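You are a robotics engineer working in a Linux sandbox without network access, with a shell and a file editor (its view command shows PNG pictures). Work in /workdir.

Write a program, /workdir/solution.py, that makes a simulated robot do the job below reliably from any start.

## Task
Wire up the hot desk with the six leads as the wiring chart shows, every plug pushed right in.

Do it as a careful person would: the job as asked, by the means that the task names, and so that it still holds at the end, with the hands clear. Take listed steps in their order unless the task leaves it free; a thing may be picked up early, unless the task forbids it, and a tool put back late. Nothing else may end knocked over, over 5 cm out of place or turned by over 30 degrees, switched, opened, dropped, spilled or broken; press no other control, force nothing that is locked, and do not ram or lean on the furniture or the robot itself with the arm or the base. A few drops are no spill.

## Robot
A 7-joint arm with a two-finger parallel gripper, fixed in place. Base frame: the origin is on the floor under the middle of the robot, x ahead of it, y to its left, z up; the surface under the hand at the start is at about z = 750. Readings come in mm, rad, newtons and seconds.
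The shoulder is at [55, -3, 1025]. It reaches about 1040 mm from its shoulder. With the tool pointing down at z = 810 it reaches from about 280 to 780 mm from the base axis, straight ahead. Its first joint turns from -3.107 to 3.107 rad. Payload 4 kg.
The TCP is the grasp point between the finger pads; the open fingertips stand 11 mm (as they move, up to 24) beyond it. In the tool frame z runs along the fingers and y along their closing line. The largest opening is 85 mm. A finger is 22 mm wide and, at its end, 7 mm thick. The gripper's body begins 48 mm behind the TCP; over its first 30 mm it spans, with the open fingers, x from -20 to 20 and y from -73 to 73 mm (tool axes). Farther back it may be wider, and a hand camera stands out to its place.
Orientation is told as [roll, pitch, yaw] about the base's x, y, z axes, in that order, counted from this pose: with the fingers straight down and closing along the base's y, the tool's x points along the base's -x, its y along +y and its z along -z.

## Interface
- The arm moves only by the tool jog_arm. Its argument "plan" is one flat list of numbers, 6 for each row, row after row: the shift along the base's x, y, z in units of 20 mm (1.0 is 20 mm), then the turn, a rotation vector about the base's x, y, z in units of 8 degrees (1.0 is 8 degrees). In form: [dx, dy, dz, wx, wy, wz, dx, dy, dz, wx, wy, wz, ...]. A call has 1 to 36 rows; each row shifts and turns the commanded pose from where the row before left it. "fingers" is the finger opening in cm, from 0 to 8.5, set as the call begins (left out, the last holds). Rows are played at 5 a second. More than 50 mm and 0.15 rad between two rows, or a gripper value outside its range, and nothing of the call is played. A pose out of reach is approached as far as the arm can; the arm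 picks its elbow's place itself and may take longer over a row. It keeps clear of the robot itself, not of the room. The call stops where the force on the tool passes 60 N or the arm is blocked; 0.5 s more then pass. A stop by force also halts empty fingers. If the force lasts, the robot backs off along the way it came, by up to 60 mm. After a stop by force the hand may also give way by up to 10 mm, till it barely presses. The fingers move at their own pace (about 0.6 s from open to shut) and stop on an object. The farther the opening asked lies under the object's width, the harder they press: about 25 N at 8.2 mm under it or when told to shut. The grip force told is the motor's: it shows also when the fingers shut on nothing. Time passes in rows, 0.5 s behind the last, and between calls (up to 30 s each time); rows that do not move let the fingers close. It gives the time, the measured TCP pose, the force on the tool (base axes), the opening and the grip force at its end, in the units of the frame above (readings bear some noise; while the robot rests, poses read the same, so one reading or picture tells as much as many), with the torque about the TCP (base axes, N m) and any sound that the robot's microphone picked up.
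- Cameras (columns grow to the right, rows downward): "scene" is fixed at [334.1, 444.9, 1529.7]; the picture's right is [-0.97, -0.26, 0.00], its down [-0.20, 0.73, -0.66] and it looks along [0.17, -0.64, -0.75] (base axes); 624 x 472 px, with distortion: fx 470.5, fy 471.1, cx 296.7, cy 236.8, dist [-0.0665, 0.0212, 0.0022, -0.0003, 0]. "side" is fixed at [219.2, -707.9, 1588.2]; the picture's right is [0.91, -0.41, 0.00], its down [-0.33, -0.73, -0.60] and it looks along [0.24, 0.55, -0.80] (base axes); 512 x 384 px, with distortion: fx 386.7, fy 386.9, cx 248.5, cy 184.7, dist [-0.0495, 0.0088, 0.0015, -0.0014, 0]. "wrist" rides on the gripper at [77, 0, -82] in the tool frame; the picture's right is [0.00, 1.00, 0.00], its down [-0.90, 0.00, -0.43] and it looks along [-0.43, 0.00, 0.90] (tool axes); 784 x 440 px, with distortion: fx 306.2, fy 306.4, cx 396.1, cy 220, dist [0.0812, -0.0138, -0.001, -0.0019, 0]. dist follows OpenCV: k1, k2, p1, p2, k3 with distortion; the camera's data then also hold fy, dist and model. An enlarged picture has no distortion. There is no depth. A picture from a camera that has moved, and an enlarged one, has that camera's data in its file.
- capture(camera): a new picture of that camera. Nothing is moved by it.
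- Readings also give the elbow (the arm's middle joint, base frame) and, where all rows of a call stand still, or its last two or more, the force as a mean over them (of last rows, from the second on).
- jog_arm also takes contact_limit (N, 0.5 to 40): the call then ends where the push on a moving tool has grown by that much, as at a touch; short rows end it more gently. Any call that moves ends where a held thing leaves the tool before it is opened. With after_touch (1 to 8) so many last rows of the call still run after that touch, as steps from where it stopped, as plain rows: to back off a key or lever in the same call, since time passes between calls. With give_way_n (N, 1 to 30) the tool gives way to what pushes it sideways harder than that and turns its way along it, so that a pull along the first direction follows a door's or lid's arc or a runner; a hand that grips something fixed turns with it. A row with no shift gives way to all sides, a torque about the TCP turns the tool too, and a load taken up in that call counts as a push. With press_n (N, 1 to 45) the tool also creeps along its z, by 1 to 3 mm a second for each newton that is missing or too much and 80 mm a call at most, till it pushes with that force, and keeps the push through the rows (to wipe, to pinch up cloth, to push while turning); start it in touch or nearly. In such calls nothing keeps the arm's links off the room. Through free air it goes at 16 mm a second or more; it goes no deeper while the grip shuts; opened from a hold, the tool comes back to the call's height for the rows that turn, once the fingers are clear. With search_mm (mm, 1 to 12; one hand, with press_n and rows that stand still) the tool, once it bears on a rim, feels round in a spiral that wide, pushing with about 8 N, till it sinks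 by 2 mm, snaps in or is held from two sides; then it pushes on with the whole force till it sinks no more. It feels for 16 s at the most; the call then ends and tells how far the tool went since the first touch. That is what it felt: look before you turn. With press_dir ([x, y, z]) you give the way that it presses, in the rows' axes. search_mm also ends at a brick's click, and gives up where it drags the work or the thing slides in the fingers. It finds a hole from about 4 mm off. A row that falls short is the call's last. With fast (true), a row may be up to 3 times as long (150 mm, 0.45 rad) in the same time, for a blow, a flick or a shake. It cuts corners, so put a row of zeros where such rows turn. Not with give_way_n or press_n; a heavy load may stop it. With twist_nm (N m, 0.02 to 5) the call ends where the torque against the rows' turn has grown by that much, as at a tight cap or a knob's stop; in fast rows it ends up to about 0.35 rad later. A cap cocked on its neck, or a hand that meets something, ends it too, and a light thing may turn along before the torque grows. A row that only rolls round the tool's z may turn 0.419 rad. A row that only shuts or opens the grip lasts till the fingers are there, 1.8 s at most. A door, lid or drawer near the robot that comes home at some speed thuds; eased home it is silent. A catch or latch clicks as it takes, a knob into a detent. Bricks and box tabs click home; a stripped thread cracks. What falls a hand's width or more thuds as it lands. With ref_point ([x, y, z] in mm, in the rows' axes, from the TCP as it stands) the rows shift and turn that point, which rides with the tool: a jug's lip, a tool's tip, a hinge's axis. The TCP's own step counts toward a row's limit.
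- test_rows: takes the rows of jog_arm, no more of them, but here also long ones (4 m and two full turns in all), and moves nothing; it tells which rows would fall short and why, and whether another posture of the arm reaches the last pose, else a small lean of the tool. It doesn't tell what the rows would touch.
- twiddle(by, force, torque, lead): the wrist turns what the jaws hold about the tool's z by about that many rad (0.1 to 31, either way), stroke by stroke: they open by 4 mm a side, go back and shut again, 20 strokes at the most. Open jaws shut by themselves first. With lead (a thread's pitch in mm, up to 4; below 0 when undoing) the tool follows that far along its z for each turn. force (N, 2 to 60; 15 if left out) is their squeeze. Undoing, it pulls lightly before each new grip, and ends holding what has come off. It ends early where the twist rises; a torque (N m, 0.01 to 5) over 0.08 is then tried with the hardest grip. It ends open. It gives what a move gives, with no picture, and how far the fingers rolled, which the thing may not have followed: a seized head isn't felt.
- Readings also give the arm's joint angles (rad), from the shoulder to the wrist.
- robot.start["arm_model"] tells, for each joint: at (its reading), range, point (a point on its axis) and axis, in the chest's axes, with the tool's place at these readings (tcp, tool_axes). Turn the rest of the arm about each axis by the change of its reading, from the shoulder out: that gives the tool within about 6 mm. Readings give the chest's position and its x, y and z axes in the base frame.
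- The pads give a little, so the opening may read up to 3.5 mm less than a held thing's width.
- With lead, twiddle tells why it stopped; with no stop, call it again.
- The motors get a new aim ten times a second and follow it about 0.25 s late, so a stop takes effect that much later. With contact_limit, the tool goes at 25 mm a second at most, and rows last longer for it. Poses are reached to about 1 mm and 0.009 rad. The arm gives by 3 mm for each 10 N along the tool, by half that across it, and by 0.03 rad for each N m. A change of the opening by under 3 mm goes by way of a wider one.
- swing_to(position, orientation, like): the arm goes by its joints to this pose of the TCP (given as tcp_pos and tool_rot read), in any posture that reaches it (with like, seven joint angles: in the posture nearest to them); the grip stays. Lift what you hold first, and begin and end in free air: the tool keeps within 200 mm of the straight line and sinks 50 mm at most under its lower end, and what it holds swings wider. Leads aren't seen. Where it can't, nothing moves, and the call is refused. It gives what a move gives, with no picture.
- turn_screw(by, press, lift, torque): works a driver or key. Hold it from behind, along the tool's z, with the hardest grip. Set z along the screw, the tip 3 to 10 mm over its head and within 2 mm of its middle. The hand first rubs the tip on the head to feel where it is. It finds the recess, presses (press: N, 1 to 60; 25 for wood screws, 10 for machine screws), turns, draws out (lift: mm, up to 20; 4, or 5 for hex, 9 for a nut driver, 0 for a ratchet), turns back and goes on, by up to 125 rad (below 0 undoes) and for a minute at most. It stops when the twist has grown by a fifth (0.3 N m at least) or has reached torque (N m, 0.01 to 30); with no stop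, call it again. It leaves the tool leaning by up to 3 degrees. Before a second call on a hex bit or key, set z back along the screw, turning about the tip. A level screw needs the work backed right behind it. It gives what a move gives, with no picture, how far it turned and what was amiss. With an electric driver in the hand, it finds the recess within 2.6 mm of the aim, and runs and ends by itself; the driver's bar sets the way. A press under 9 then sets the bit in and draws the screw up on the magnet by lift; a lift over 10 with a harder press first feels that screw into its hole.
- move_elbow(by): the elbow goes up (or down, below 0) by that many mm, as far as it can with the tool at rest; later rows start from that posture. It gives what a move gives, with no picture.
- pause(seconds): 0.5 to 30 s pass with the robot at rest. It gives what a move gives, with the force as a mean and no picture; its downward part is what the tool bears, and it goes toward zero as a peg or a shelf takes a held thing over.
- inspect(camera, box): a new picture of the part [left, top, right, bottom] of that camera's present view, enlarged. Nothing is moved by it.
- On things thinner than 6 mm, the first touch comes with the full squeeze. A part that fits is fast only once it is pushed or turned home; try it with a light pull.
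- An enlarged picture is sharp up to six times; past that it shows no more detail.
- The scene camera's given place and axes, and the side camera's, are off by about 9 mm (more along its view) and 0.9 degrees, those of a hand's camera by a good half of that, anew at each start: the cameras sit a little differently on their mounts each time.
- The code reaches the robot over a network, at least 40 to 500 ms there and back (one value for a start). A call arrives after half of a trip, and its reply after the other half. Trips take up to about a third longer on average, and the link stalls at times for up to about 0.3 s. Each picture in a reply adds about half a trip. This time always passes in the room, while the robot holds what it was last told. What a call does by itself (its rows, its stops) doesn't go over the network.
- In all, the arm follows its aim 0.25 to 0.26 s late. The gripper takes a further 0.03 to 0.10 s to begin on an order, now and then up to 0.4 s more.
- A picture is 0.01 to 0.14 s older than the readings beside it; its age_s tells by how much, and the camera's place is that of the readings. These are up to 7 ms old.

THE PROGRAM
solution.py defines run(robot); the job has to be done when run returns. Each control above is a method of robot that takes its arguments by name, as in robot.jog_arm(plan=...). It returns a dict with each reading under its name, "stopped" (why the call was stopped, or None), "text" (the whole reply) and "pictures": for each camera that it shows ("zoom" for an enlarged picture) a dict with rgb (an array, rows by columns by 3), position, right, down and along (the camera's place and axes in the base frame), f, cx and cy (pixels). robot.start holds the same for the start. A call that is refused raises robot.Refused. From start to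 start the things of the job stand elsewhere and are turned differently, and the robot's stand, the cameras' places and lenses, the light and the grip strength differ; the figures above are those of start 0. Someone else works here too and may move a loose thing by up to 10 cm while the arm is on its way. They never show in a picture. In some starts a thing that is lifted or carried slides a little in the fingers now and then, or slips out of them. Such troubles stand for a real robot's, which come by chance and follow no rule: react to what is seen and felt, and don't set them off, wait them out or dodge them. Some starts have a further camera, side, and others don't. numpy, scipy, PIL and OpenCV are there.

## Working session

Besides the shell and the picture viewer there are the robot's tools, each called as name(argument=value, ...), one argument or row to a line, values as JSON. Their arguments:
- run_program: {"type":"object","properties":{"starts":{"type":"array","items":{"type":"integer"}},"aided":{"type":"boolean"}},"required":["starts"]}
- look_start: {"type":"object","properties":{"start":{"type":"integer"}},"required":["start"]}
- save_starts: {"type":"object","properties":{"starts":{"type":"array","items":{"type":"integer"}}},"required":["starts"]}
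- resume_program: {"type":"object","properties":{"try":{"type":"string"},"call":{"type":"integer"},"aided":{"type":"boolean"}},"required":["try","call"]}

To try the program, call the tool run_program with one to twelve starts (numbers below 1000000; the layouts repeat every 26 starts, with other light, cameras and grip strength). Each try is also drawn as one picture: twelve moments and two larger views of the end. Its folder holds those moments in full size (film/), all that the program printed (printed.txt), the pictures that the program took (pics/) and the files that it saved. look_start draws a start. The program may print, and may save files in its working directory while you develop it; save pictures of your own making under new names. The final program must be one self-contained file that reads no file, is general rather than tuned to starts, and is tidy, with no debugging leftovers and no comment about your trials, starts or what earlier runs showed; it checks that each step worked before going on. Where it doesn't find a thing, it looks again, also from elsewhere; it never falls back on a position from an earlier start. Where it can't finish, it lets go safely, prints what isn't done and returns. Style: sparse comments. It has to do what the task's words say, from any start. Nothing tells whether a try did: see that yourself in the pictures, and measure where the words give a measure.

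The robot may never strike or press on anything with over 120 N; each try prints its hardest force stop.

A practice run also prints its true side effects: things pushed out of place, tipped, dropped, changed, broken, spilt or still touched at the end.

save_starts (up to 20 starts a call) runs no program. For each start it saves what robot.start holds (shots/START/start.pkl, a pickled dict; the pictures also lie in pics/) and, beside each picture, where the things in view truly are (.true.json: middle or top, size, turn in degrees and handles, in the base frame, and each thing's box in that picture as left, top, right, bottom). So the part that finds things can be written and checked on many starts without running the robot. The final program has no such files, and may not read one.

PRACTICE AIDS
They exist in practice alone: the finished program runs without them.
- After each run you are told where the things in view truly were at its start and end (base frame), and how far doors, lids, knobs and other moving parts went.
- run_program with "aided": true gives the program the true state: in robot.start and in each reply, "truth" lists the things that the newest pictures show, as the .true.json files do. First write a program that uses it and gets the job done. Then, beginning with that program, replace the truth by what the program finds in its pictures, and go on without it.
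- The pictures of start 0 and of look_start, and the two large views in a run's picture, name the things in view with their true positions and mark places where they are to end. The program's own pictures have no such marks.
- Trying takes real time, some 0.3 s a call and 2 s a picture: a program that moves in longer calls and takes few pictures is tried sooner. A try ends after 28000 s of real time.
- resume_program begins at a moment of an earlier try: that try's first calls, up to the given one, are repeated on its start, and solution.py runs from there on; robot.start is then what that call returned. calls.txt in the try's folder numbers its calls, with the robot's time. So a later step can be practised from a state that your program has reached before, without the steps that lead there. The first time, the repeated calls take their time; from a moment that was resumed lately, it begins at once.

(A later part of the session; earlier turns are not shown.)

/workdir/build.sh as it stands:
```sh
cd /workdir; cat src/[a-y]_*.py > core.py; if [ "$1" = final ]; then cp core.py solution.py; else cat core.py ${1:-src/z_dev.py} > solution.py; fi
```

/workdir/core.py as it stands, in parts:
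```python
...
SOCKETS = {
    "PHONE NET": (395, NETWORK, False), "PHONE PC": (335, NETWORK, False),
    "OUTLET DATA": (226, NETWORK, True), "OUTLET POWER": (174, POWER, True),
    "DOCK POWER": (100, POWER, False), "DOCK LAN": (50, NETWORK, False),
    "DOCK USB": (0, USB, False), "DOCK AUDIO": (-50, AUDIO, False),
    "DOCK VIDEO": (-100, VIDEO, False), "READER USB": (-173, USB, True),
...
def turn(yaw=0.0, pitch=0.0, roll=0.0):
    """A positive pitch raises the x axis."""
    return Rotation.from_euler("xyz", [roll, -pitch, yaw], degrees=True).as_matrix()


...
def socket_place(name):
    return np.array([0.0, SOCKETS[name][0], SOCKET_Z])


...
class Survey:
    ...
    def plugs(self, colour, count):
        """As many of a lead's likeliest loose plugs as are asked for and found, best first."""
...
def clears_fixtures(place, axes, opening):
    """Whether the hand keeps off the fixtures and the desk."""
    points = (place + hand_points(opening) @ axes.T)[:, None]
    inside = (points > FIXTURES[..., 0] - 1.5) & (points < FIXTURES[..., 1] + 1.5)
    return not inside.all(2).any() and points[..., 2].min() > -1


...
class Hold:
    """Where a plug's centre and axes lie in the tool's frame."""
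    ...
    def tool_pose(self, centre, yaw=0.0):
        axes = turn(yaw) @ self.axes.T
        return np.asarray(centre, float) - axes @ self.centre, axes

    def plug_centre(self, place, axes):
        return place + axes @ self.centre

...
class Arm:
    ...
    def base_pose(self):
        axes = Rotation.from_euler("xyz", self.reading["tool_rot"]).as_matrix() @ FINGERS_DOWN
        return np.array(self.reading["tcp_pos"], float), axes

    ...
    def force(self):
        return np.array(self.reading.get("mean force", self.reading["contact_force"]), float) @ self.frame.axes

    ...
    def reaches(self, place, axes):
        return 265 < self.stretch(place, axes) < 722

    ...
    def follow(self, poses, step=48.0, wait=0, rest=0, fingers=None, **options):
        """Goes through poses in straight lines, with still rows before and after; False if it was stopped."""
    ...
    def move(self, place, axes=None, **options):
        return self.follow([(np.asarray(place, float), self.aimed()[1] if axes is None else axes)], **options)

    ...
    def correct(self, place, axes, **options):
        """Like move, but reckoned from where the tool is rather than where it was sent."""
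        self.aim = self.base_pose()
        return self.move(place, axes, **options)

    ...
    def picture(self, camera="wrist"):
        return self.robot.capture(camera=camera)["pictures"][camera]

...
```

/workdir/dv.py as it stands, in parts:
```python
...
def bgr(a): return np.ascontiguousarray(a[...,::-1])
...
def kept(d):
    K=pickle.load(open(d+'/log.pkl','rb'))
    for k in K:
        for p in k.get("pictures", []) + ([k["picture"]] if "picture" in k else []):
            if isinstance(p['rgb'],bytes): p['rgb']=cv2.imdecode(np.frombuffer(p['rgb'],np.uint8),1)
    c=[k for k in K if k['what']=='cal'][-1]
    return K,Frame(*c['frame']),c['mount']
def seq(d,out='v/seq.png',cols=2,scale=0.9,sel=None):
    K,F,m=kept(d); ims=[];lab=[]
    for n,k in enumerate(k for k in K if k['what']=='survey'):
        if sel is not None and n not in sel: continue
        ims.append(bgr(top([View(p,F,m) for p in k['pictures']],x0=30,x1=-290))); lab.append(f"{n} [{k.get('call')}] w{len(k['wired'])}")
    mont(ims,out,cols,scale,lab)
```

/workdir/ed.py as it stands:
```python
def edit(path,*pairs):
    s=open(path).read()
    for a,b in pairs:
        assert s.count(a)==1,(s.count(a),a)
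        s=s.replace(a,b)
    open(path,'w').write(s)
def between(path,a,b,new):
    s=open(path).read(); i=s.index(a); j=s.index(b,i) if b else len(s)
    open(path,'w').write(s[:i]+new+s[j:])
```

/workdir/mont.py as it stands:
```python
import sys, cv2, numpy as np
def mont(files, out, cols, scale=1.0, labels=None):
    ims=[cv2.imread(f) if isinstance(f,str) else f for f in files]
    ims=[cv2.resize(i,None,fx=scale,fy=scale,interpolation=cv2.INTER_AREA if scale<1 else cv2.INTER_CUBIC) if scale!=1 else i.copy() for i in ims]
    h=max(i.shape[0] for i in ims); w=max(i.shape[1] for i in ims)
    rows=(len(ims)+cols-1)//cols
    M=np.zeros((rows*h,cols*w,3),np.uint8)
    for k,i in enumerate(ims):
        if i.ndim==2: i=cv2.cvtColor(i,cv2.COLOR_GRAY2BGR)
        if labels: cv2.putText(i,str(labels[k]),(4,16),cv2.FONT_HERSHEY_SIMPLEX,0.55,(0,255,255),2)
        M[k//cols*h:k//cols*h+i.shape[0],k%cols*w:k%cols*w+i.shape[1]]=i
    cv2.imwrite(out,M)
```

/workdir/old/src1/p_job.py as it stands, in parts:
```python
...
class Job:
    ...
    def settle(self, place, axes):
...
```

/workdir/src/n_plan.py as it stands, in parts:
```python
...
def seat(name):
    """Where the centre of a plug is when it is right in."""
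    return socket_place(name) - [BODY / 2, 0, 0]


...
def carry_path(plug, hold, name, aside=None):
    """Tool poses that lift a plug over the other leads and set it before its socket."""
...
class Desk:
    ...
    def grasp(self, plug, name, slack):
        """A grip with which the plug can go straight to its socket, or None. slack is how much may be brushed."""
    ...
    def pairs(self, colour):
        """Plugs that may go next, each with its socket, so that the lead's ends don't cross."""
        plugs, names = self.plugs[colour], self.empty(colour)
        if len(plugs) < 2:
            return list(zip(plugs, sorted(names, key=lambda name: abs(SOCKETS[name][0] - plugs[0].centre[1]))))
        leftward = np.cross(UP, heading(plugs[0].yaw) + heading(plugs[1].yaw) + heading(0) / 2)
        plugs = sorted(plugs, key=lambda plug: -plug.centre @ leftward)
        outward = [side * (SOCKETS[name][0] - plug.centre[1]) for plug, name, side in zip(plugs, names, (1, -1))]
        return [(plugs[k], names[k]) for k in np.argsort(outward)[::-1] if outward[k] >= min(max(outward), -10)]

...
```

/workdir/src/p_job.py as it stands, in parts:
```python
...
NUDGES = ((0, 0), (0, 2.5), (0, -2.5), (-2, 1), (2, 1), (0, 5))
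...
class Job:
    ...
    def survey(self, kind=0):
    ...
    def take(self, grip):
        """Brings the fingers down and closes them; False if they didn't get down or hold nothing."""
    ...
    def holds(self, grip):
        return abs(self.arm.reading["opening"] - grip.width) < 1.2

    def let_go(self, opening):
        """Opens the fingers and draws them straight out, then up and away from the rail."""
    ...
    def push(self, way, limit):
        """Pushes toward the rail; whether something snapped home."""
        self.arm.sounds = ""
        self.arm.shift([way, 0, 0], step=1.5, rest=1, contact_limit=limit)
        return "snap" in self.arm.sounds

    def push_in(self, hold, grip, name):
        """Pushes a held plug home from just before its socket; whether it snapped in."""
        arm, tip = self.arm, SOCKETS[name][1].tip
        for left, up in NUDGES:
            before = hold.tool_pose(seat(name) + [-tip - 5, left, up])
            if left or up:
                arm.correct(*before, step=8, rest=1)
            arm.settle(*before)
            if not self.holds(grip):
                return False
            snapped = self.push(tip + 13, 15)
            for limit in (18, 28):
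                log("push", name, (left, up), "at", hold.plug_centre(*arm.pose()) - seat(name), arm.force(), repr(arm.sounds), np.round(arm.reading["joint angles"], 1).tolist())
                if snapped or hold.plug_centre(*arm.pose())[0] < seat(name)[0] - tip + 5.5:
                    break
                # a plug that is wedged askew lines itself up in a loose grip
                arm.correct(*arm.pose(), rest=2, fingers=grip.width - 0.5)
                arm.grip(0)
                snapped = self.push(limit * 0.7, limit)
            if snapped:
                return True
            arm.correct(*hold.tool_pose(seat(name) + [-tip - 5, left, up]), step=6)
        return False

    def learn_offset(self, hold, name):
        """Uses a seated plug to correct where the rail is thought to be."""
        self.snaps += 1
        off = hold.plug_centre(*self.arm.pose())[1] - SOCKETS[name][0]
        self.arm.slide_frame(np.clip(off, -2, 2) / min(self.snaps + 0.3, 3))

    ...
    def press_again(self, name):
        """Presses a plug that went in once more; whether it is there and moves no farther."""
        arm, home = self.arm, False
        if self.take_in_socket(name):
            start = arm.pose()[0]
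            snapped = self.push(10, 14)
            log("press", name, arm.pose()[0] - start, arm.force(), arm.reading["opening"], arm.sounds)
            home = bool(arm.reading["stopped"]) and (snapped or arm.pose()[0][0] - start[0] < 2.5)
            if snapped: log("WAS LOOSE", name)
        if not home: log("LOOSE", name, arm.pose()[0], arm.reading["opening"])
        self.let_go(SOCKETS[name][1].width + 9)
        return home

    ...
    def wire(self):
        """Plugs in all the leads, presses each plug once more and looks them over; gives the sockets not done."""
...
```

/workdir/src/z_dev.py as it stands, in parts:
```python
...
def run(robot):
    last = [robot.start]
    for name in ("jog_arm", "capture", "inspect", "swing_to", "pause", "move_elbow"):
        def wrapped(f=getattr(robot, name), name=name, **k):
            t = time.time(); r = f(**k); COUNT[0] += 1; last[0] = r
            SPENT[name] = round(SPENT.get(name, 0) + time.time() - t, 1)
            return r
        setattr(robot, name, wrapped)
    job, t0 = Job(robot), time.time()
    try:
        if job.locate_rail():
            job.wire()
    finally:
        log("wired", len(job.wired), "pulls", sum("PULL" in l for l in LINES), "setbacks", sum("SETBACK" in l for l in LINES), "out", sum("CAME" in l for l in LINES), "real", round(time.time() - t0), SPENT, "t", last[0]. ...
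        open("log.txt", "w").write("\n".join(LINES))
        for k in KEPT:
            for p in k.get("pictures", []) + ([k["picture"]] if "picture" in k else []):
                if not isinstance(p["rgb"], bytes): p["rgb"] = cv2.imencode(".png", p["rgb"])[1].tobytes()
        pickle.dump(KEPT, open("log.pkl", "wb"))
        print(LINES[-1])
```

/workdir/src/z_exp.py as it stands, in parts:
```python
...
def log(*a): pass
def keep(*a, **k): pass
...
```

View /workdir/v/seq.png

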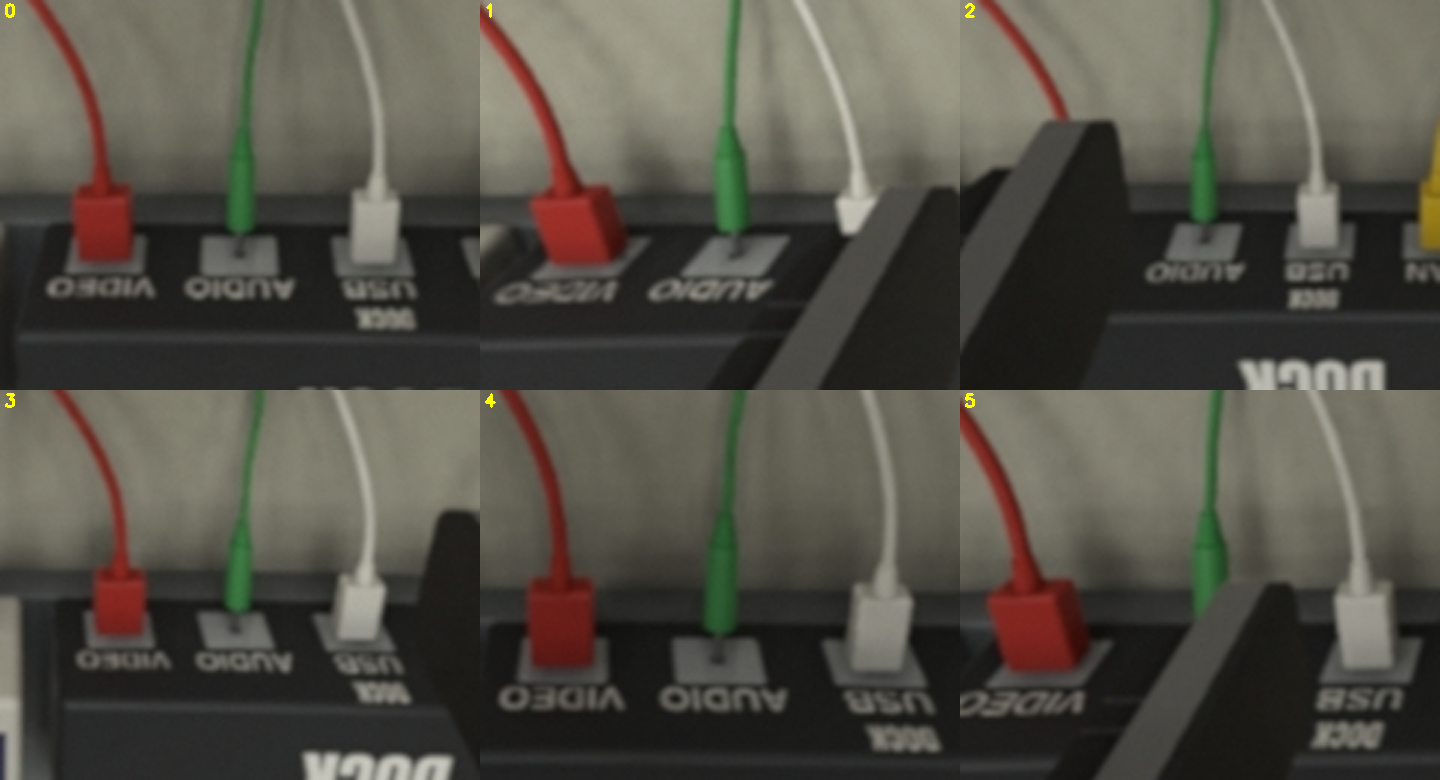

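```bash
cd /workdir && grep -B2 -E "LOOSE" runs/021_start*/log.txt | grep -v "^--" | grep -v "LOOSE" | cut -c6-170; cat runs/021_start*/log.txt | grep "\] press" | grep -E "AUDIO|POWER" | cut -c1-100 | sort -k3,4 | awk '{$1="";print}' | head -70
```

```text
021_start3/log.txt-[274] press OUTLET POWER [-0.   0.1 -0.1] [-1.8 -0.   1.6] 11.2 
021_start3/log.txt-[279] press DOCK POWER [0.2 0.1 0.3] [-11.   -1.1   1.8] 11.5 
021_start3/log.txt-[309] press SPEAKER AUDIO [ 1.1 -0.2  0. ] [0.4 0.6 0.2] 10.1 
021_start3/log.txt-[314] press MONITOR VIDEO [ 1.2 -0.4  0.4] [-11.7   5.5   3.5] 20.3 
021_start5/log.txt-[254] press OUTLET POWER [0.3 0.1 0.1] [-2.2  0.4 -0.4] 11.5 
021_start5/log.txt-[259] press DOCK POWER [ 1.1 -0.  -0.1] [-12.4   0.9   4.3] 11.6 
021_start5/log.txt-[291] short: stopped in row 8: the force on the tool changed  [ -22.5 -253.1   61.8] [-1.39, 0.96, 0.35, 1.18, 2.45, -0.89, 1.18]
021_start5/log.txt-[291] press SPEAKER AUDIO [ 2.8  0.1 -2.2] [-0.4  0.4 -0.1] 10.0 
021_start5/log.txt-[309] press DOCK POWER [ 0.2 -0.1  0.1] [-1.3 -2.3  0.5] 11.8 
021_start5/log.txt-[314] press SPEAKER AUDIO [ 0.4 -1.  -1.2] [-11.1   3.5   5.6] 9.9 
021_start5/log.txt-[323] order [] looks 0
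021_start5/log.txt-[327] press SPEAKER AUDIO [ 1.3 -0.8 -1.3] [-16.2   3.9   3.9] 10.1 
021_start5/log.txt-[336] order [] looks 0
021_start5/log.txt-[340] press SPEAKER AUDIO [ 0.9 -0.1 -0.5] [-15.6   3.8   3.9] 10.2 
021_start6/log.txt-[297] press PHONE NET [0.3 0.2 0.3] [-1.5 -2.4  3.7] 14.2 
021_start6/log.txt-[302] press PHONE PC [ 0.3 -0.2  0.4] [-12.2   0.3   3.7] 14.7 
021_start6/log.txt-[312] press OUTLET POWER [ 0.1 -0.1  0.2] [-1.8  0.6 -0.4] 10.9 
021_start6/log.txt-[317] press DOCK POWER [ 0.3  0.  -1.7] [-12.8   2.2   5.6] 11.5 
021_start6/log.txt-[342] press READER USB [ 0.5 -0.5 -0.6] [ 1.   0.6 -0.3] 16.2 
021_start6/log.txt-[347] press SPEAKER AUDIO [ 1.1 -0.5  0.1] [-13.4   6.3   3.7] 9.9 
021_start7/log.txt-[370] press READER USB [0.6 0.  0.3] [-2.5  0.5 -0.7] 15.7 
021_start7/log.txt-[375] press SPEAKER AUDIO [ 0.6 -0.8 -1.1] [-12.2   3.4   4. ] 10.0 
021_start9/log.txt-[380] press MONITOR VIDEO [ 0.4 -0.3  0.4] [-0.3  0.5 -0.9] 20.4 
021_start9/log.txt-[385] press SPEAKER AUDIO [ 0.3 -0.3  0. ] [-13.2   4.1   2. ] 10.1 
 press DOCK AUDIO [ 0.2 -0.1 0. ] [-1.8 0.4 1.8] 10.3
 press DOCK AUDIO [ 0. -0.2 0.4] [-0.9 0.9 0.4] 10.1
 press DOCK AUDIO [0.2 0.1 0.1] [-0. -1.4 -0.5] 10.0
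 press DOCK AUDIO [0.2 0.1 0. ] [-0.4 -0.6 0.1] 10.0
 press DOCK AUDIO [ 0.1 -0.1 0.2] [-1. 0.5 0.2] 9.9
 press DOCK AUDIO [ 0.3 -0.1 0.4] [ 0.2 0.7 -0.5] 10.2
 press DOCK AUDIO [ 0.2 -0.1 -0.3] [-1. 1.8 1.3] 10.2
 press DOCK AUDIO [ 0.2 -0.1 -0.1] [-1.3 0.6 -0.5] 10.0
 press DOCK AUDIO [ 0.2 -0.1 0.3] [-0.5 -0.9 -1.2] 9.9
 press DOCK AUDIO [ 0.3 -0. 0. ] [-0.8 -0.4 0.1] 10.4
 press DOCK AUDIO [ 0.8 -0.1 -0.7] [-2. -0.1 2.7] 10.2
 press DOCK POWER [ 0.5 -0.1 0.3] [-1.6 -1.3 -1. ] 11.8
 press DOCK POWER [ 1.1 -0. -0.1] [-12.4 0.9 4.3] 11.6
 press DOCK POWER [ 0.6 -0.4 -0.3] [-0.6 0.2 -0.6] 11.6
 press DOCK POWER [ 0.1 -0. 0. ] [-0.5 -0.2 1.9] 11.6
 press DOCK POWER [0.2 0.1 0.3] [-11. -1.1 1.8] 11.5
 press DOCK POWER [ 0.2 -0.1 0.1] [-1.3 -2.3 0.5] 11.8
 press DOCK POWER [ 0.3 0. -1.7] [-12.8 2.2 5.6] 11.5
 press DOCK POWER [ 1.2 -0.1 -1.2] [ 1. -0.5 0.1] 11.7
 press DOCK POWER [ 0.1 -0. 0. ] [-1. 2.7 0.4] 11.4
 press DOCK POWER [ 0.3 0. -0.3] [-1.8 -0.7 2.2] 11.4
 press DOCK POWER [1.1 0.1 0.2] [-1.1 -1.2 -0.3] 11.7
 press DOCK POWER [ 0.6 -0.4 -0.6] [-0.7 0.4 -0.1] 11.8
 press DOCK POWER [0.1 0.2 0.2] [-1.9 0. -0.3] 11.6
 press DOCK POWER [0.7 0.4 0.1] [-0.6 -0. 0. ] 11.6
 press OUTLET POWER [0.3 0. 0.3] [-0.2 1.1 2.6] 11.4
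 press OUTLET POWER [0.3 0.1 0.1] [-2.2 0.4 -0.4] 11.5
 press OUTLET POWER [ 0.2 -0.1 0.3] [-0.1 0.2 -1.5] 11.8
 press OUTLET POWER [-0. 0.1 -0.1] [-1.8 -0. 1.6] 11.2
 press OUTLET POWER [0.3 0.1 0.1] [-0.6 -0.8 0.4] 11.2
 press OUTLET POWER [ 0.1 -0.1 0.2] [-1.8 0.6 -0.4] 10.9
 press OUTLET POWER [ 0.2 -0.1 -0.6] [0. 0.6 0.6] 11.4
 press OUTLET POWER [0.1 0.1 0. ] [-1.4 -0.4 -0.2] 11.2
 press OUTLET POWER [ 0.7 -0.2 0.5] [-1.1 1.3 -0.2] 11.4
 press OUTLET POWER [ 0.2 -0. 0. ] [-3.5 1.7 2.8] 11.5
 press OUTLET POWER [ 0.4 0.1 -0.2] [-1.8 -1.6 -0.6] 11.2
 press SPEAKER AUDIO [ 0.4 -0.1 -0.4] [0. 0.7 0.7] 9.9
 press SPEAKER AUDIO [ 0.9 -0.6 -0.9] [-1.4 -1. 0.3] 9.8
 press SPEAKER AUDIO [ 2.8 0.1 -2.2] [-0.4 0.4 -0.1] 10.0
 press SPEAKER AUDIO [ 0.4 -0.4 -0.3] [-1.9 1.9 -0.1] 10.0
 press SPEAKER AUDIO [ 1.1 -0.2 0. ] [0.4 0.6 0.2] 10.1
 press SPEAKER AUDIO [ 0.4 -1. -1.2] [-11.1 3.5 5.6] 9.9
 press SPEAKER AUDIO [ 1.3 -0.8 -1.3] [-16.2 3.9 3.9] 10.1
 press SPEAKER AUDIO [ 0.9 -0.1 -0.5] [-15.6 3.8 3.9] 10.2
 press SPEAKER AUDIO [ 1.1 -0.5 0.1] [-13.4 6.3 3.7] 9.9
 press SPEAKER AUDIO [ 0.4 -0.6 0.1] [-0.7 1.4 -0.3] 10.0
 press SPEAKER AUDIO [ 1. 0.2 -0.7] [ 0.2 -0.2 0.9] 9.9
 press SPEAKER AUDIO [ 0.3 -0.2 0.3] [-0.9 0.7 -0.1] 10.3
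 press SPEAKER AUDIO [ 0.6 -0.8 -1.1] [-12.2 3.4 4. ] 10.0
 press SPEAKER AUDIO [ 0.3 -0.3 0. ] [-13.2 4.1 2. ] 10.1
 press SPEAKER AUDIO [0.4 0. 0.1] [-1.2 0.2 -0.3] 10.0
 press SPEAKER AUDIO [ 0.6 -0.1 -0.6] [ 0.6 -0.5 -0.1] 9.9
 press SPEAKER AUDIO [ 2.1 0. -0.7] [ 0.4 -0.3 1.1] 10.2
```

```bash
cd /workdir && cat > /tmp/e3.py <<'EOF'
import sys; sys.path.insert(0,'/workdir')
from ed import *
edit('src/n_plan.py',
('''            return list(zip(plugs, sorted(names, key=lambda name: abs(SOCKETS[name][0] - plugs[0].centre[1]))))''',
 '''            return [(plug, min(names, key=lambda name: abs(SOCKETS[name][0] - plug.centre[1]))) for plug in plugs]'''))
edit('src/p_job.py',
('''home = bool(arm.reading["stopped"]) and (snapped or arm.pose()[0][0] - start[0] < 2.5)''','''home = snapped or arm.pose()[0][0] - start[0] < 2.5'''))
between('src/p_job.py','    def push_in','    def learn_offset','''    def rock(self, name, angles):
        """Rocks a plug that is wedged askew about its tip, under a steady push; whether it snapped home."""
        arm, pivot, tilt = self.arm, socket_place(name) + [3, 0, 0], 0
        for angle in angles:
            (place, axes), spin = arm.pose(), turn(pitch=angle - tilt)
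            pose = pivot + spin @ (place - pivot), spin @ axes
            if arm.reaches(*pose) and clears_fixtures(pose[0] + [3, 0, 0], pose[1], SOCKETS[name][1].width):
                arm.sounds, tilt = "", angle
                arm.correct(*pose, step=4, wait=2, rest=1, press_n=13, press_dir=arm.frame.axes[:, 0].tolist())
                arm.aim = arm.base_pose()
                log("   rock", angle, arm.pose()[0] - place, arm.force(), arm.reading["opening"], repr(arm.sounds))
                if "snap" in arm.sounds:
                    return True
                if arm.reading["opening"] < 2:
                    break
        return False

    def push_in(self, hold, grip, name):
        """Pushes a held plug home from just before its socket; whether it snapped in."""
        arm, tip = self.arm, SOCKETS[name][1].tip
        for left, up in NUDGES:
            before = hold.tool_pose(seat(name) + [-tip - 5, left, up])
            if left or up:
                arm.correct(*before, step=8, rest=1)
            arm.settle(*before)
            if not self.holds(grip):
                return False
            snapped = self.push(tip + 13, 15)
            log("push", name, (left, up), "at", hold.plug_centre(*arm.pose()) - seat(name), arm.force(), repr(arm.sounds))
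            entered = hold.plug_centre(*arm.pose())[0] > seat(name)[0] - tip + 5.5
            if snapped or (entered and self.rock(name, np.array([4, -4, 9, -9]) * (1 if up >= 0 else -1))):
                return True
            arm.correct(*hold.tool_pose(seat(name) + [-tip - 5, left, up]), step=6)
        return False

''')
EOF
python3 /tmp/e3.py; python3 - <<'EOF'
s=open('/workdir/src/z_dev.py').read()
s=s.replace('''            job.wire()''','''            experiment(job)''')
s+='''
def experiment(job):
    arm = job.arm
    desk = job.survey()
    seed = int(abs(job.robot.start["tcp_pos"][0] * 10 + arm.mount[0] * 1000))
    for colour in ("green", "black", "blue", "white"):
        opts = [(p, n, desk.grasp(p, n, 0)) for p, n in desk.pairs(colour)]
        opts = [o for o in opts if o[2]]
        if opts: break
    plug, name, grip = opts[0]
    log("EXP", colour, name, "lean", round(np.degrees(np.arccos(-grip.axes[2, 2]))))
    assert job.take(grip)
    hold = Hold(plug, *arm.pose())
    arm.follow(carry_path(plug, hold, name, grip.aside), step=20, rest=1)
    assert job.push_in(hold, grip, name)
    job.learn_offset(hold, name)
    tip = SOCKETS[name][1].tip
    nominal = hold.tool_pose(seat(name))
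    for e in (-6, 6, -9, 9, -12):
        arm.correct(*arm.pose(), rest=2, fingers=grip.opening)
        arm.correct(*nominal, rest=2); arm.settle(*nominal); arm.grip(0)
        arm.move(*hold.tool_pose(seat(name) - [tip + 8, 0, 0]), step=3, rest=1)
        h = Hold(plug, *arm.pose()); c = hold.centre + hold.axes @ [-4, 0, 0]
        R = turn(pitch=e); h.axes = hold.axes @ R.T; h.centre = c + h.axes @ [4, 0, 0]
        if not clears_fixtures(*h.tool_pose(seat(name)), 10) or not arm.reaches(*h.tool_pose(seat(name))): log("skip", e); h = hold
        arm.move(*h.tool_pose(seat(name) - [tip + 5, 0, 0]), rest=2)
        keep("held", picture=arm.picture(), e=e, pose=arm.pose(), hold=(hold.centre, hold.axes), name=name)
        log("TRIAL", e)
        ok = job.push_in(h, grip, name)
        log("RESULT", e, ok, arm.reading["opening"])
        if not ok: break
    job.let_go(grip.opening)
'''
open('/workdir/src/z_exp.py','w').write(s)
EOF
bash build.sh src/z_exp.py
```

```text
(no output)
```

run_program(
  starts=[0,1,3,5,23,2],
)

```text
start 0: the program ran to its end; ended at 235 s after 113 calls; force stops 0; side effects: none; picture: runs/022_start0/film.png
truly, at the start (base frame, mm): black lead middle [368.0, 60.0, 752.0]; black plug middle [490.0, 22.0, 756.0], turned -122.0 degrees; black plug middle [457.0, -32.0, 756.0], turned -122.0 degrees; blue lead middle [424.0, -58.0, 753.0]; blue plug middle [552.0, -88.0, 756.0], turned -120.0 degrees; blue plug middle [520.0, -144.0, 756.0], turned -120.0 degrees; yellow lead middle [426.0, 177.0, 753.0]; yellow plug middle [551.0, 145.0, 756.0], turned -119.0 degrees; yellow plug middle [521.0, 89.0, 756.0], turned -119.0 degrees; white lead middle [344.0, -503.0, 752.0]; white plug middle [470.0,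 -477.0, 755.0], turned -93.0 degrees; white plug middle [466.0, -541.0, 755.0], turned -93.0 degrees; green lead middle [402.0, -219.0, 752.0]; green plug middle [533.0, -222.0, 755.0], turned -105.0 degrees; green plug middle [516.0, -284.0, 755.0], turned -105.0 degrees; red lead middle [393.0, -359.0, 753.0]
truly, at the end (base frame, mm): black lead middle [368.0, 60.0, 752.0]; black plug middle [490.0, 22.0, 756.0], turned -122.0 degrees; black plug middle [457.0, -32.0, 756.0], turned -122.0 degrees; blue lead middle [424.0, -58.0, 753.0]; blue plug middle [552.0, -88.0, 756.0], turned -120.0 degrees; blue plug middle [520.0, -144.0, 756.0], turned -120.0 degrees; yellow lead middle [426.0, 177.0, 753.0]; yellow plug middle [551.0, 145.0, 756.0], turned -119.0 degrees; yellow plug middle [521.0, 89.0, 756.0], turned -119.0 degrees; white lead middle [344.0, -503.0, 752.0]; white plug middle [470.0, -477.0, 755.0], turned -93.0 degrees; white plug middle [466.0, -541.0, 755.0], turned -93.0 degrees; green lead middle [457.0, -376.0, 754.0]; green plug middle [537.0, -226.0, 755.0], turned -41.0 degrees; green plug middle [585.0, -483.0, 755.0], turned -115.0 degrees; red lead middle [393.0, -359.0, 753.0]
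[113] wired 0 pulls 0 setbacks 0 out 0 real 445 {'swing_to': 9.3, 'jog_arm': 380.9, 'capture': 30.8} t 234.7

start 1: the program ran to its end; ended at 241 s after 107 calls; force stops 0; side effects: none; picture: runs/022_start1/film.png
truly, at the start (base frame, mm): black lead middle [317.0, 4.0, 752.0]; black plug middle [446.0, 11.0, 756.0], turned -101.0 degrees; black plug middle [434.0, -51.0, 756.0], turned -101.0 degrees; blue lead middle [378.0, -123.0, 753.0]; blue plug middle [507.0, -109.0, 756.0], turned -98.0 degrees; blue plug middle [499.0, -172.0, 756.0], turned -98.0 degrees; yellow lead middle [319.0, 164.0, 753.0]; yellow plug middle [449.0, 169.0, 756.0], turned -102.0 degrees; yellow plug middle [435.0, 106.0, 756.0], turned -102.0 degrees; white lead middle [415.0, -602.0, 752.0]; white plug middle [530.0, -544.0, 755.0], turned -78.0 degrees; white plug middle [543.0, -607.0, 755.0], turned -78.0 degrees; green lead middle [432.0, -259.0, 752.0]; green plug middle [563.0, -270.0, 755.0], turned -109.0 degrees; green plug middle [542.0, -331.0, 755.0], turned -109.0 degrees; red lead middle [452.0, -487.0, 753.0]
truly, at the end (base frame, mm): black lead middle [317.0, 4.0, 752.0]; black plug middle [446.0, 11.0, 756.0], turned -101.0 degrees; black plug middle [434.0, -51.0, 756.0], turned -101.0 degrees; blue lead middle [378.0, -123.0, 753.0]; blue plug middle [507.0, -109.0, 756.0], turned -98.0 degrees; blue plug middle [499.0, -172.0, 756.0], turned -98.0 degrees; yellow lead middle [319.0, 164.0, 753.0]; yellow plug middle [449.0, 169.0, 756.0], turned -102.0 degrees; yellow plug middle [435.0, 106.0, 756.0], turned -102.0 degrees; white lead middle [415.0, -602.0, 752.0]; white plug middle [530.0, -544.0, 755.0], turned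 -78.0 degrees; white plug middle [543.0, -607.0, 755.0], turned -78.0 degrees; green lead middle [457.0, -391.0, 754.0]; green plug middle [564.0, -272.0, 755.0], turned -60.0 degrees; green plug middle [581.0, -487.0, 756.0], turned -109.0 degrees; red lead middle [452.0, -487.0, 753.0]
[107] wired 0 pulls 0 setbacks 0 out 0 real 439 {'swing_to': 10.2, 'jog_arm': 373.1, 'capture': 32.9} t 240.9

start 3: the program ran to its end; ended at 153 s after 65 calls; force stops 0; side effects: none; picture: runs/022_start3/film.png
truly, at the start (base frame, mm): black lead middle [333.0, 15.0, 752.0]; black plug middle [458.0, -14.0, 756.0], turned -117.0 degrees; black plug middle [429.0, -71.0, 756.0], turned -117.0 degrees; blue lead middle [378.0, -195.0, 753.0]; blue plug middle [501.0, -153.0, 756.0], turned -86.0 degrees; blue plug middle [506.0, -217.0, 756.0], turned -86.0 degrees; yellow lead middle [430.0, 89.0, 753.0]; yellow plug middle [560.0, 96.0, 756.0], turned -101.0 degrees; yellow plug middle [547.0, 33.0, 756.0], turned -101.0 degrees; white lead middle [422.0, -645.0, 752.0]; white plug middle [504.0, -546.0, 755.0], turned -54.0 degrees; white plug middle [541.0, -597.0, 755.0], turned -54.0 degrees; green lead middle [353.0, -303.0, 752.0]; green plug middle [476.0, -258.0, 755.0], turned -84.0 degrees; green plug middle [482.0, -322.0, 755.0], turned -84.0 degrees; red lead middle [360.0, -439.0, 753.0]
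truly, at the end (base frame, mm): black lead middle [333.0, 15.0, 752.0]; black plug middle [458.0, -14.0, 756.0], turned -117.0 degrees; black plug middle [429.0, -71.0, 756.0], turned -117.0 degrees; blue lead middle [378.0, -195.0, 753.0]; blue plug middle [501.0, -153.0, 756.0], turned -86.0 degrees; blue plug middle [506.0, -217.0, 756.0], turned -86.0 degrees; yellow lead middle [430.0, 89.0, 753.0]; yellow plug middle [560.0, 96.0, 756.0], turned -101.0 degrees; yellow plug middle [547.0, 33.0, 756.0], turned -101.0 degrees; white lead middle [422.0, -645.0, 752.0]; white plug middle [504.0, -546.0, 755.0], turned -54.0 degrees; white plug middle [541.0, -597.0, 755.0], turned -54.0 degrees; green lead middle [434.0, -428.0, 754.0]; green plug middle [482.0, -261.0, 755.0], turned -27.0 degrees; green plug middle [578.0, -509.0, 755.0], turned -101.0 degrees; red lead middle [360.0, -439.0, 753.0]
[65] wired 0 pulls 0 setbacks 0 out 0 real 272 {'swing_to': 9.5, 'jog_arm': 215.0, 'capture': 25.3} t 153.3

start 5: the program ran to its end; ended at 150 s after 67 calls; force stops 0; side effects: none; picture: runs/022_start5/film.png
truly, at the start (base frame, mm): black lead middle [379.0, -219.0, 752.0]; black plug middle [505.0, -244.0, 756.0], turned -116.0 degrees; black plug middle [478.0, -302.0, 756.0], turned -116.0 degrees; blue lead middle [264.0, -354.0, 754.0]; blue plug middle [359.0, -409.0, 756.0], turned -113.0 degrees; blue plug middle [334.0, -469.0, 756.0], turned -113.0 degrees; yellow lead middle [497.0, -139.0, 753.0]; yellow plug middle [620.0, -179.0, 756.0], turned -123.0 degrees; yellow plug middle [586.0, -233.0, 756.0], turned -123.0 degrees; white lead middle [-117.0, -599.0, 752.0]; white plug middle [11.0, -609.0, 755.0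], turned -109.0 degrees; white plug middle [-10.0, -669.0, 755.0], turned -109.0 degrees; green lead middle [178.0, -311.0, 752.0]; green plug middle [274.0, -398.0, 755.0], turned -148.0 degrees; green plug middle [225.0, -434.0, 755.0], turned -145.0 degrees; red lead middle [12.0, -422.0, 753.0]
truly, at the end (base frame, mm): black lead middle [379.0, -219.0, 752.0]; black plug middle [505.0, -244.0, 756.0], turned -116.0 degrees; black plug middle [478.0, -302.0, 756.0], turned -116.0 degrees; blue lead middle [264.0, -355.0, 753.0]; blue plug middle [359.0, -409.0, 756.0], turned -113.0 degrees; blue plug middle [334.0, -469.0, 756.0], turned -113.0 degrees; yellow lead middle [497.0, -139.0, 753.0]; yellow plug middle [620.0, -179.0, 756.0], turned -123.0 degrees; yellow plug middle [586.0, -233.0, 756.0], turned -123.0 degrees; white lead middle [-117.0, -599.0, 752.0]; white plug middle [11.0, -609.0, 755.0], turned -109.0 degrees; white plug middle [-10.0, -669.0, 755.0], turned -109.0 degrees; green lead middle [113.0, -507.0, 756.0]; green plug middle [262.0, -414.0, 755.0], turned -78.0 degrees; green plug middle [134.0, -688.0, 756.0], turned -168.0 degrees; red lead middle [12.0, -422.0, 753.0]
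[67] wired 0 pulls 0 setbacks 0 out 0 real 301 {'swing_to': 9.1, 'jog_arm': 240.2, 'capture': 25.8} t 150.2

start 23: the program ran to its end; ended at 177 s after 89 calls; force stops 0; side effects: none; picture: runs/022_start23/film.png
truly, at the start (base frame, mm): black lead middle [269.0, 426.0, 752.0]; black plug middle [368.0, 508.0, 756.0], turned -65.0 degrees; black plug middle [395.0, 450.0, 756.0], turned -65.0 degrees; blue lead middle [376.0, 152.0, 753.0]; blue plug middle [434.0, 268.0, 756.0], turned -41.0 degrees; blue plug middle [483.0, 226.0, 756.0], turned -41.0 degrees; yellow lead middle [146.0, 561.0, 753.0]; yellow plug middle [229.0, 660.0, 756.0], turned -54.0 degrees; yellow plug middle [267.0, 608.0, 756.0], turned -54.0 degrees; white lead middle [620.0, 74.0, 752.0]; white plug middle [720.0, 154.0, 755.0], turned -66.0 degrees; white plug middle [746.0, 96.0, 755.0], turned -66.0 degrees; green lead middle [492.0, 203.0, 754.0]; green plug middle [464.0, 335.0, 755.0], turned -13.0 degrees; green plug middle [526.0, 320.0, 755.0], turned -13.0 degrees; red lead middle [538.0, 148.0, 753.0]
truly, at the end (base frame, mm): black lead middle [269.0, 426.0, 752.0]; black plug middle [368.0, 508.0, 756.0], turned -65.0 degrees; black plug middle [395.0, 450.0, 756.0], turned -65.0 degrees; blue lead middle [376.0, 152.0, 753.0]; blue plug middle [434.0, 268.0, 756.0], turned -41.0 degrees; blue plug middle [483.0, 226.0, 756.0], turned -41.0 degrees; yellow lead middle [146.0, 561.0, 753.0]; yellow plug middle [229.0, 660.0, 756.0], turned -54.0 degrees; yellow plug middle [267.0, 608.0, 756.0], turned -54.0 degrees; white lead middle [620.0, 74.0, 752.0]; white plug middle [720.0, 154.0, 755.0], turned -66.0 degrees; white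 plug middle [746.0, 96.0, 755.0], turned -66.0 degrees; green lead middle [536.0, 171.0, 758.0]; green plug middle [463.0, 333.0, 755.0], turned -11.0 degrees; green plug middle [721.0, 173.0, 757.0], turned -85.0 degrees; red lead middle [538.0, 148.0, 753.0]
[89] wired 0 pulls 0 setbacks 0 out 0 real 373 {'swing_to': 9.2, 'jog_arm': 307.6, 'capture': 29.6} t 177.1

start 2: the program ran to its end; ended at 237 s after 112 calls; force stops 0; side effects: none; picture: runs/022_start2/film.png
truly, at the start (base frame, mm): black lead middle [180.0, 461.0, 752.0]; black plug middle [245.0, 577.0, 756.0], turned -71.0 degrees; black plug middle [266.0, 517.0, 756.0], turned -71.0 degrees; blue lead middle [268.0, 339.0, 753.0]; blue plug middle [340.0, 447.0, 756.0], turned -48.0 degrees; blue plug middle [383.0, 399.0, 756.0], turned -48.0 degrees; yellow lead middle [96.0, 422.0, 753.0]; yellow plug middle [99.0, 552.0, 756.0], turned -16.0 degrees; yellow plug middle [161.0, 535.0, 756.0], turned -16.0 degrees; white lead middle [571.0, -15.0, 752.0]; white plug middle [615.0, 106.0, 755.0], turned -34.0 degrees; white plug middle [667.0, 69.0, 755.0], turned -34.0 degrees; green lead middle [419.0, 222.0, 752.0]; green plug middle [419.0, 353.0, 755.0], turned -14.0 degrees; green plug middle [481.0, 337.0, 755.0], turned -14.0 degrees; red lead middle [477.0, 112.0, 753.0]
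truly, at the end (base frame, mm): black lead middle [180.0, 461.0, 752.0]; black plug middle [245.0, 577.0, 756.0], turned -71.0 degrees; black plug middle [266.0, 517.0, 756.0], turned -71.0 degrees; blue lead middle [268.0, 339.0, 753.0]; blue plug middle [340.0, 447.0, 756.0], turned -48.0 degrees; blue plug middle [383.0, 399.0, 756.0], turned -48.0 degrees; yellow lead middle [96.0, 422.0, 753.0]; yellow plug middle [99.0, 552.0, 756.0], turned -16.0 degrees; yellow plug middle [161.0, 535.0, 756.0], turned -16.0 degrees; white lead middle [571.0, -15.0, 752.0]; white plug middle [615.0, 106.0, 755.0], turned -34.0 degrees; white plug middle [667.0, 69.0, 755.0], turned -34.0 degrees; green lead middle [513.0, 191.0, 755.0]; green plug middle [423.0, 350.0, 755.0], turned 19.0 degrees; green plug middle [689.0, 208.0, 755.0], turned -63.0 degrees; red lead middle [477.0, 112.0, 753.0]
[112] wired 0 pulls 0 setbacks 0 out 0 real 448 {'swing_to': 8.2, 'jog_arm': 387.3, 'capture': 30.4} t 237.2
```

```bash
cd /workdir && for s in 0 3 5 23; do grep -E "EXP|TRIAL|RESULT|push|rock|skip|left the" runs/022_start$s/log.txt | cut -c1-110; done; grep -h RESULT runs/022_start{1,2}/log.txt | tr '\n' ' '
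```

```text
[21] EXP green SPEAKER AUDIO lean 20
[29] push SPEAKER AUDIO (0, 0) at [ 0.4 -1.5 -1.1] [-1.   0.3  1. ] 'snap'
[33] skip -6
[35] TRIAL -6
[39] push SPEAKER AUDIO (0, 0) at [ 0.4 -0.4 -1. ] [-10.9   3.2   0.8] 'snap'
[39] RESULT -6 True 9.9
[49] TRIAL 6
[52] push SPEAKER AUDIO (0, 0) at [-5.1 -0.7  0.1] [-1.8  0.5  1.8] ''
[53]    rock 4 [-0.6 -0.5 -3.8] [-14.5   2.    3.6] 10.0 ''
[54]    rock -4 [3.5 0.4 4.1] [-11.4   0.5   1.5] 10.0 ''
[55]    rock 9 [-3.7 -0.3 -4.4] [-14.1   3.1   5.1] 10.0 ''
[56]    rock -9 [10.5  0.6  6.8] [-14.1   3.5   1.4] 10.0 'snap'
[56] RESULT 6 True 10.0
[63] skip -9
[65] TRIAL -9
[68] push SPEAKER AUDIO (0, 0) at [-0.4 -0.3 -0.7] [-10.6   2.2   2.4] 'snap'
[68] RESULT -9 True 9.9
[76] TRIAL 9
[78] push SPEAKER AUDIO (0, 0) at [-9.9 -1.2 -6.1] [-0.5  0.9  0.7] ''
[83] push SPEAKER AUDIO (0, 2.5) at [-8.2 -0.7 -1.5] [-1.3  1.1  0.1] ''
[84]    rock 4 [-0.3 -2.6 -3.8] [-11.8   1.8   1.7] 9.8 ''
[85]    rock -4 [1.5 0.3 4.3] [-13.2   1.8   0.7] 9.8 ''
[86]    rock 9 [-1.6 -0.4 -8.2] [-12.9   2.7   1.9] 9.8 ''
[87]    rock -9 [ 3.  -0.1 10.1] [-13.1   2.    1.6] 9.8 ''
[91] push SPEAKER AUDIO (0, -2.5) at [-7.5 -0.  -2.7] [-0.3 -0.   0.3] ''
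[92]    rock -4 [ 1.  -1.3  1.3] [-12.8   3.5   2.3] 9.8 ''
[93]    rock 4 [-0.6 -0.2 -5.3] [-12.9   1.8   1.4] 9.8 ''
[94]    rock -9 [ 2.7 -0.3  6. ] [-11.6   0.3  -0.3] 9.8 ''
[95]    rock 9 [ -0.1  -0.1 -11.6] [-12.2   1.2  -1.5] 9.7 ''
[100] push SPEAKER AUDIO (-2, 1) at [-0.2 -3.8 -4.8] [-10.7   2.3  -2.8] ''
[101]    rock 4 [ 3.4  0.1 -2.1] [-10.3   1.6  -4.4] 9.7 ''
[108] push SPEAKER AUDIO (2, 1) at [4.3 0.8 0.6] [-7.6  1.8  1.4] ''
[111] push SPEAKER AUDIO (0, 5) at [ 4.  -0.9  4. ] [-6.2  2.6  0.3] ''
[112] RESULT 9 False 9.7
[21] EXP green SPEAKER AUDIO lean 20
[29] push SPEAKER AUDIO (0, 0) at [ 0.9 -0.7 -1.2] [-12.    6.6   1.3] 'snap'
[36] skip -6
[38] TRIAL -6
[42] push SPEAKER AUDIO (0, 0) at [-3.3  0.4 -2.2] [-1.8  0.1 -0.1] ''
[43]    rock 4 [-0.3 -1.  -2.2] [-14.6   6.7   4.2] 9.9 ''
[44]    rock 9 [-0.1  0.2 -2.3] [-11.4   7.4   3.9] 9.9 ''
[47] push SPEAKER AUDIO (0, 2.5) at [-0.9  0.3 -2.2] [-0.3 -0.  -0.7] ''
[51] push SPEAKER AUDIO (0, -2.5) at [ 1.5  0.2 -2.9] [-9.8  4.6  2.9] ''
[54] push SPEAKER AUDIO (-2, 1) at [-10.1  -3.   -0. ] [-1.3  0.7 -0.4] ''
[59] push SPEAKER AUDIO (2, 1) at [-9.7  1.5  1.1] [-1.5  0.3 -1.3] ''
[63] push SPEAKER AUDIO (0, 5) at [-8.9 -2.8  2.7] [-0.2 -0.  -1. ] ''
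[64] RESULT -6 False 9.9
[21] EXP green SPEAKER AUDIO lean 20
[30] push SPEAKER AUDIO (0, 0) at [ 1.1 -0.7 -0.1] [-0.6  1.6 -0.3] 'snap'
[35] skip -6
[37] TRIAL -6
[39] push SPEAKER AUDIO (0, 0) at [-0.2 -0.  -1.2] [-1.4  0.3  1.4] 'snap'
[39] RESULT -6 True 9.9
[45] TRIAL 6
[48] push SPEAKER AUDIO (0, 0) at [-11.3  -1.5  -5.3] [-1.3  0.1 -0.4] ''
[51] push SPEAKER AUDIO (0, 2.5) at [-9.9  0.4 -1.1] [-0.4 -0.4 -0.2] ''
[54] push SPEAKER AUDIO (0, -2.5) at [-7.3 -2.1 -6.4] [-0.4  0.2  0.6] ''
[55]    rock -4 [ 9.3 -2.  -0.5] [-7.4  1.1 -1.7] 10.0 ''
[58] push SPEAKER AUDIO (-2, 1) at [ 3.5 -2.8  0.6] [-8.1  1.1  0.8] ''
[61] push SPEAKER AUDIO (2, 1) at [3.8 1.1 0.8] [-13.3   5.5   3.9] ''
[65] push SPEAKER AUDIO (0, 5) at [3.7 1.8 4.6] [-6.9  2.6  2.7] ''
[66] RESULT 6 False 10.0
[21] EXP green SPEAKER AUDIO lean 20
[29] push SPEAKER AUDIO (0, 0) at [ 1.7 -0.3 -0.9] [-0.7 -0.8 -1.5] 'snap'
[37] skip -6
[39] TRIAL -6
[40] push SPEAKER AUDIO (0, 0) at [-0.4 -0.2 -1.1] [-0.6  0.6  0.3] 'snap'
[40] RESULT -6 True 10.1
[46] TRIAL 6
[47] push SPEAKER AUDIO (0, 0) at [-3.9 -0.1 -0.5] [-0.6 -0.6  0. ] ''
[48]    rock 4 [-0.6 -0.4 -2.7] [-13.9   2.6   2.6] 9.8 ''
[49]    rock -4 [6.6 0.3 3.9] [-6.9  0.5 -0.2] 9.8 'snap'
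[49] RESULT 6 True 9.8
[56] skip -9
[58] TRIAL -9
[60] push SPEAKER AUDIO (0, 0) at [ 0.2 -0.3 -1. ] [-1.1  1.6  1.4] 'snap'
[60] RESULT -9 True 9.7
[66] TRIAL 9
[67] push SPEAKER AUDIO (0, 0) at [-12.2  -0.5  -5. ] [-0.1  0.2 -0.5] ''
[70] push SPEAKER AUDIO (0, 2.5) at [-10.5  -0.1  -1.4] [-1.  1.  0.] ''
[73] push SPEAKER AUDIO (0, -2.5) at [-9.1 -1.2 -3.1] [-0.6 -0.3 -0.3] ''
[80] push SPEAKER AUDIO (-2, 1) at [-6.9 -2.5 -0.7] [ 0.4 -0.7 -0.5] ''
[81]    rock 4 [ 8.8 -0.8 -4.5] [-7.4 -0.4 -2.1] 10.0 ''
[84] push SPEAKER AUDIO (2, 1) at [ 3.5  1.1 -0.6] [-6.3  0.5  0. ] ''
[87] push SPEAKER AUDIO (0, 5) at [ 4.4 -1.2  4.4] [-8.8  1.   1.9] ''
[88] RESULT 9 False 10.0
[38] RESULT -6 True 10.3 [61] RESULT 6 True 9.9 [69] RESULT -9 True 9.9 [106] RESULT 9 False 10.2 [41] RESULT -6 True 10.1 [53] RESULT 6 True 10.0 [73] RESULT -9 True 10.1 [111] RESULT 9 False 10.1 
```

```bash
cd /workdir && python3 -c "
from dv import *
ims=[];lab=[]
for s in (0,5,23):
    K,F,m=kept(f'runs/022_start{s}')
    for k in [k for k in K if k['what']=='held'][:2]:
        im=bgr(k['picture']['rgb'])
        ims.append(cv2.resize(im[230:390,316:476],None,fx=3.5,fy=3.5,interpolation=cv2.INTER_CUBIC)); lab.append(f\"{s} {k['e']}\")
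mont(ims,'v/seq.png',3,1.0,lab)"
```

```text
(no output)
```

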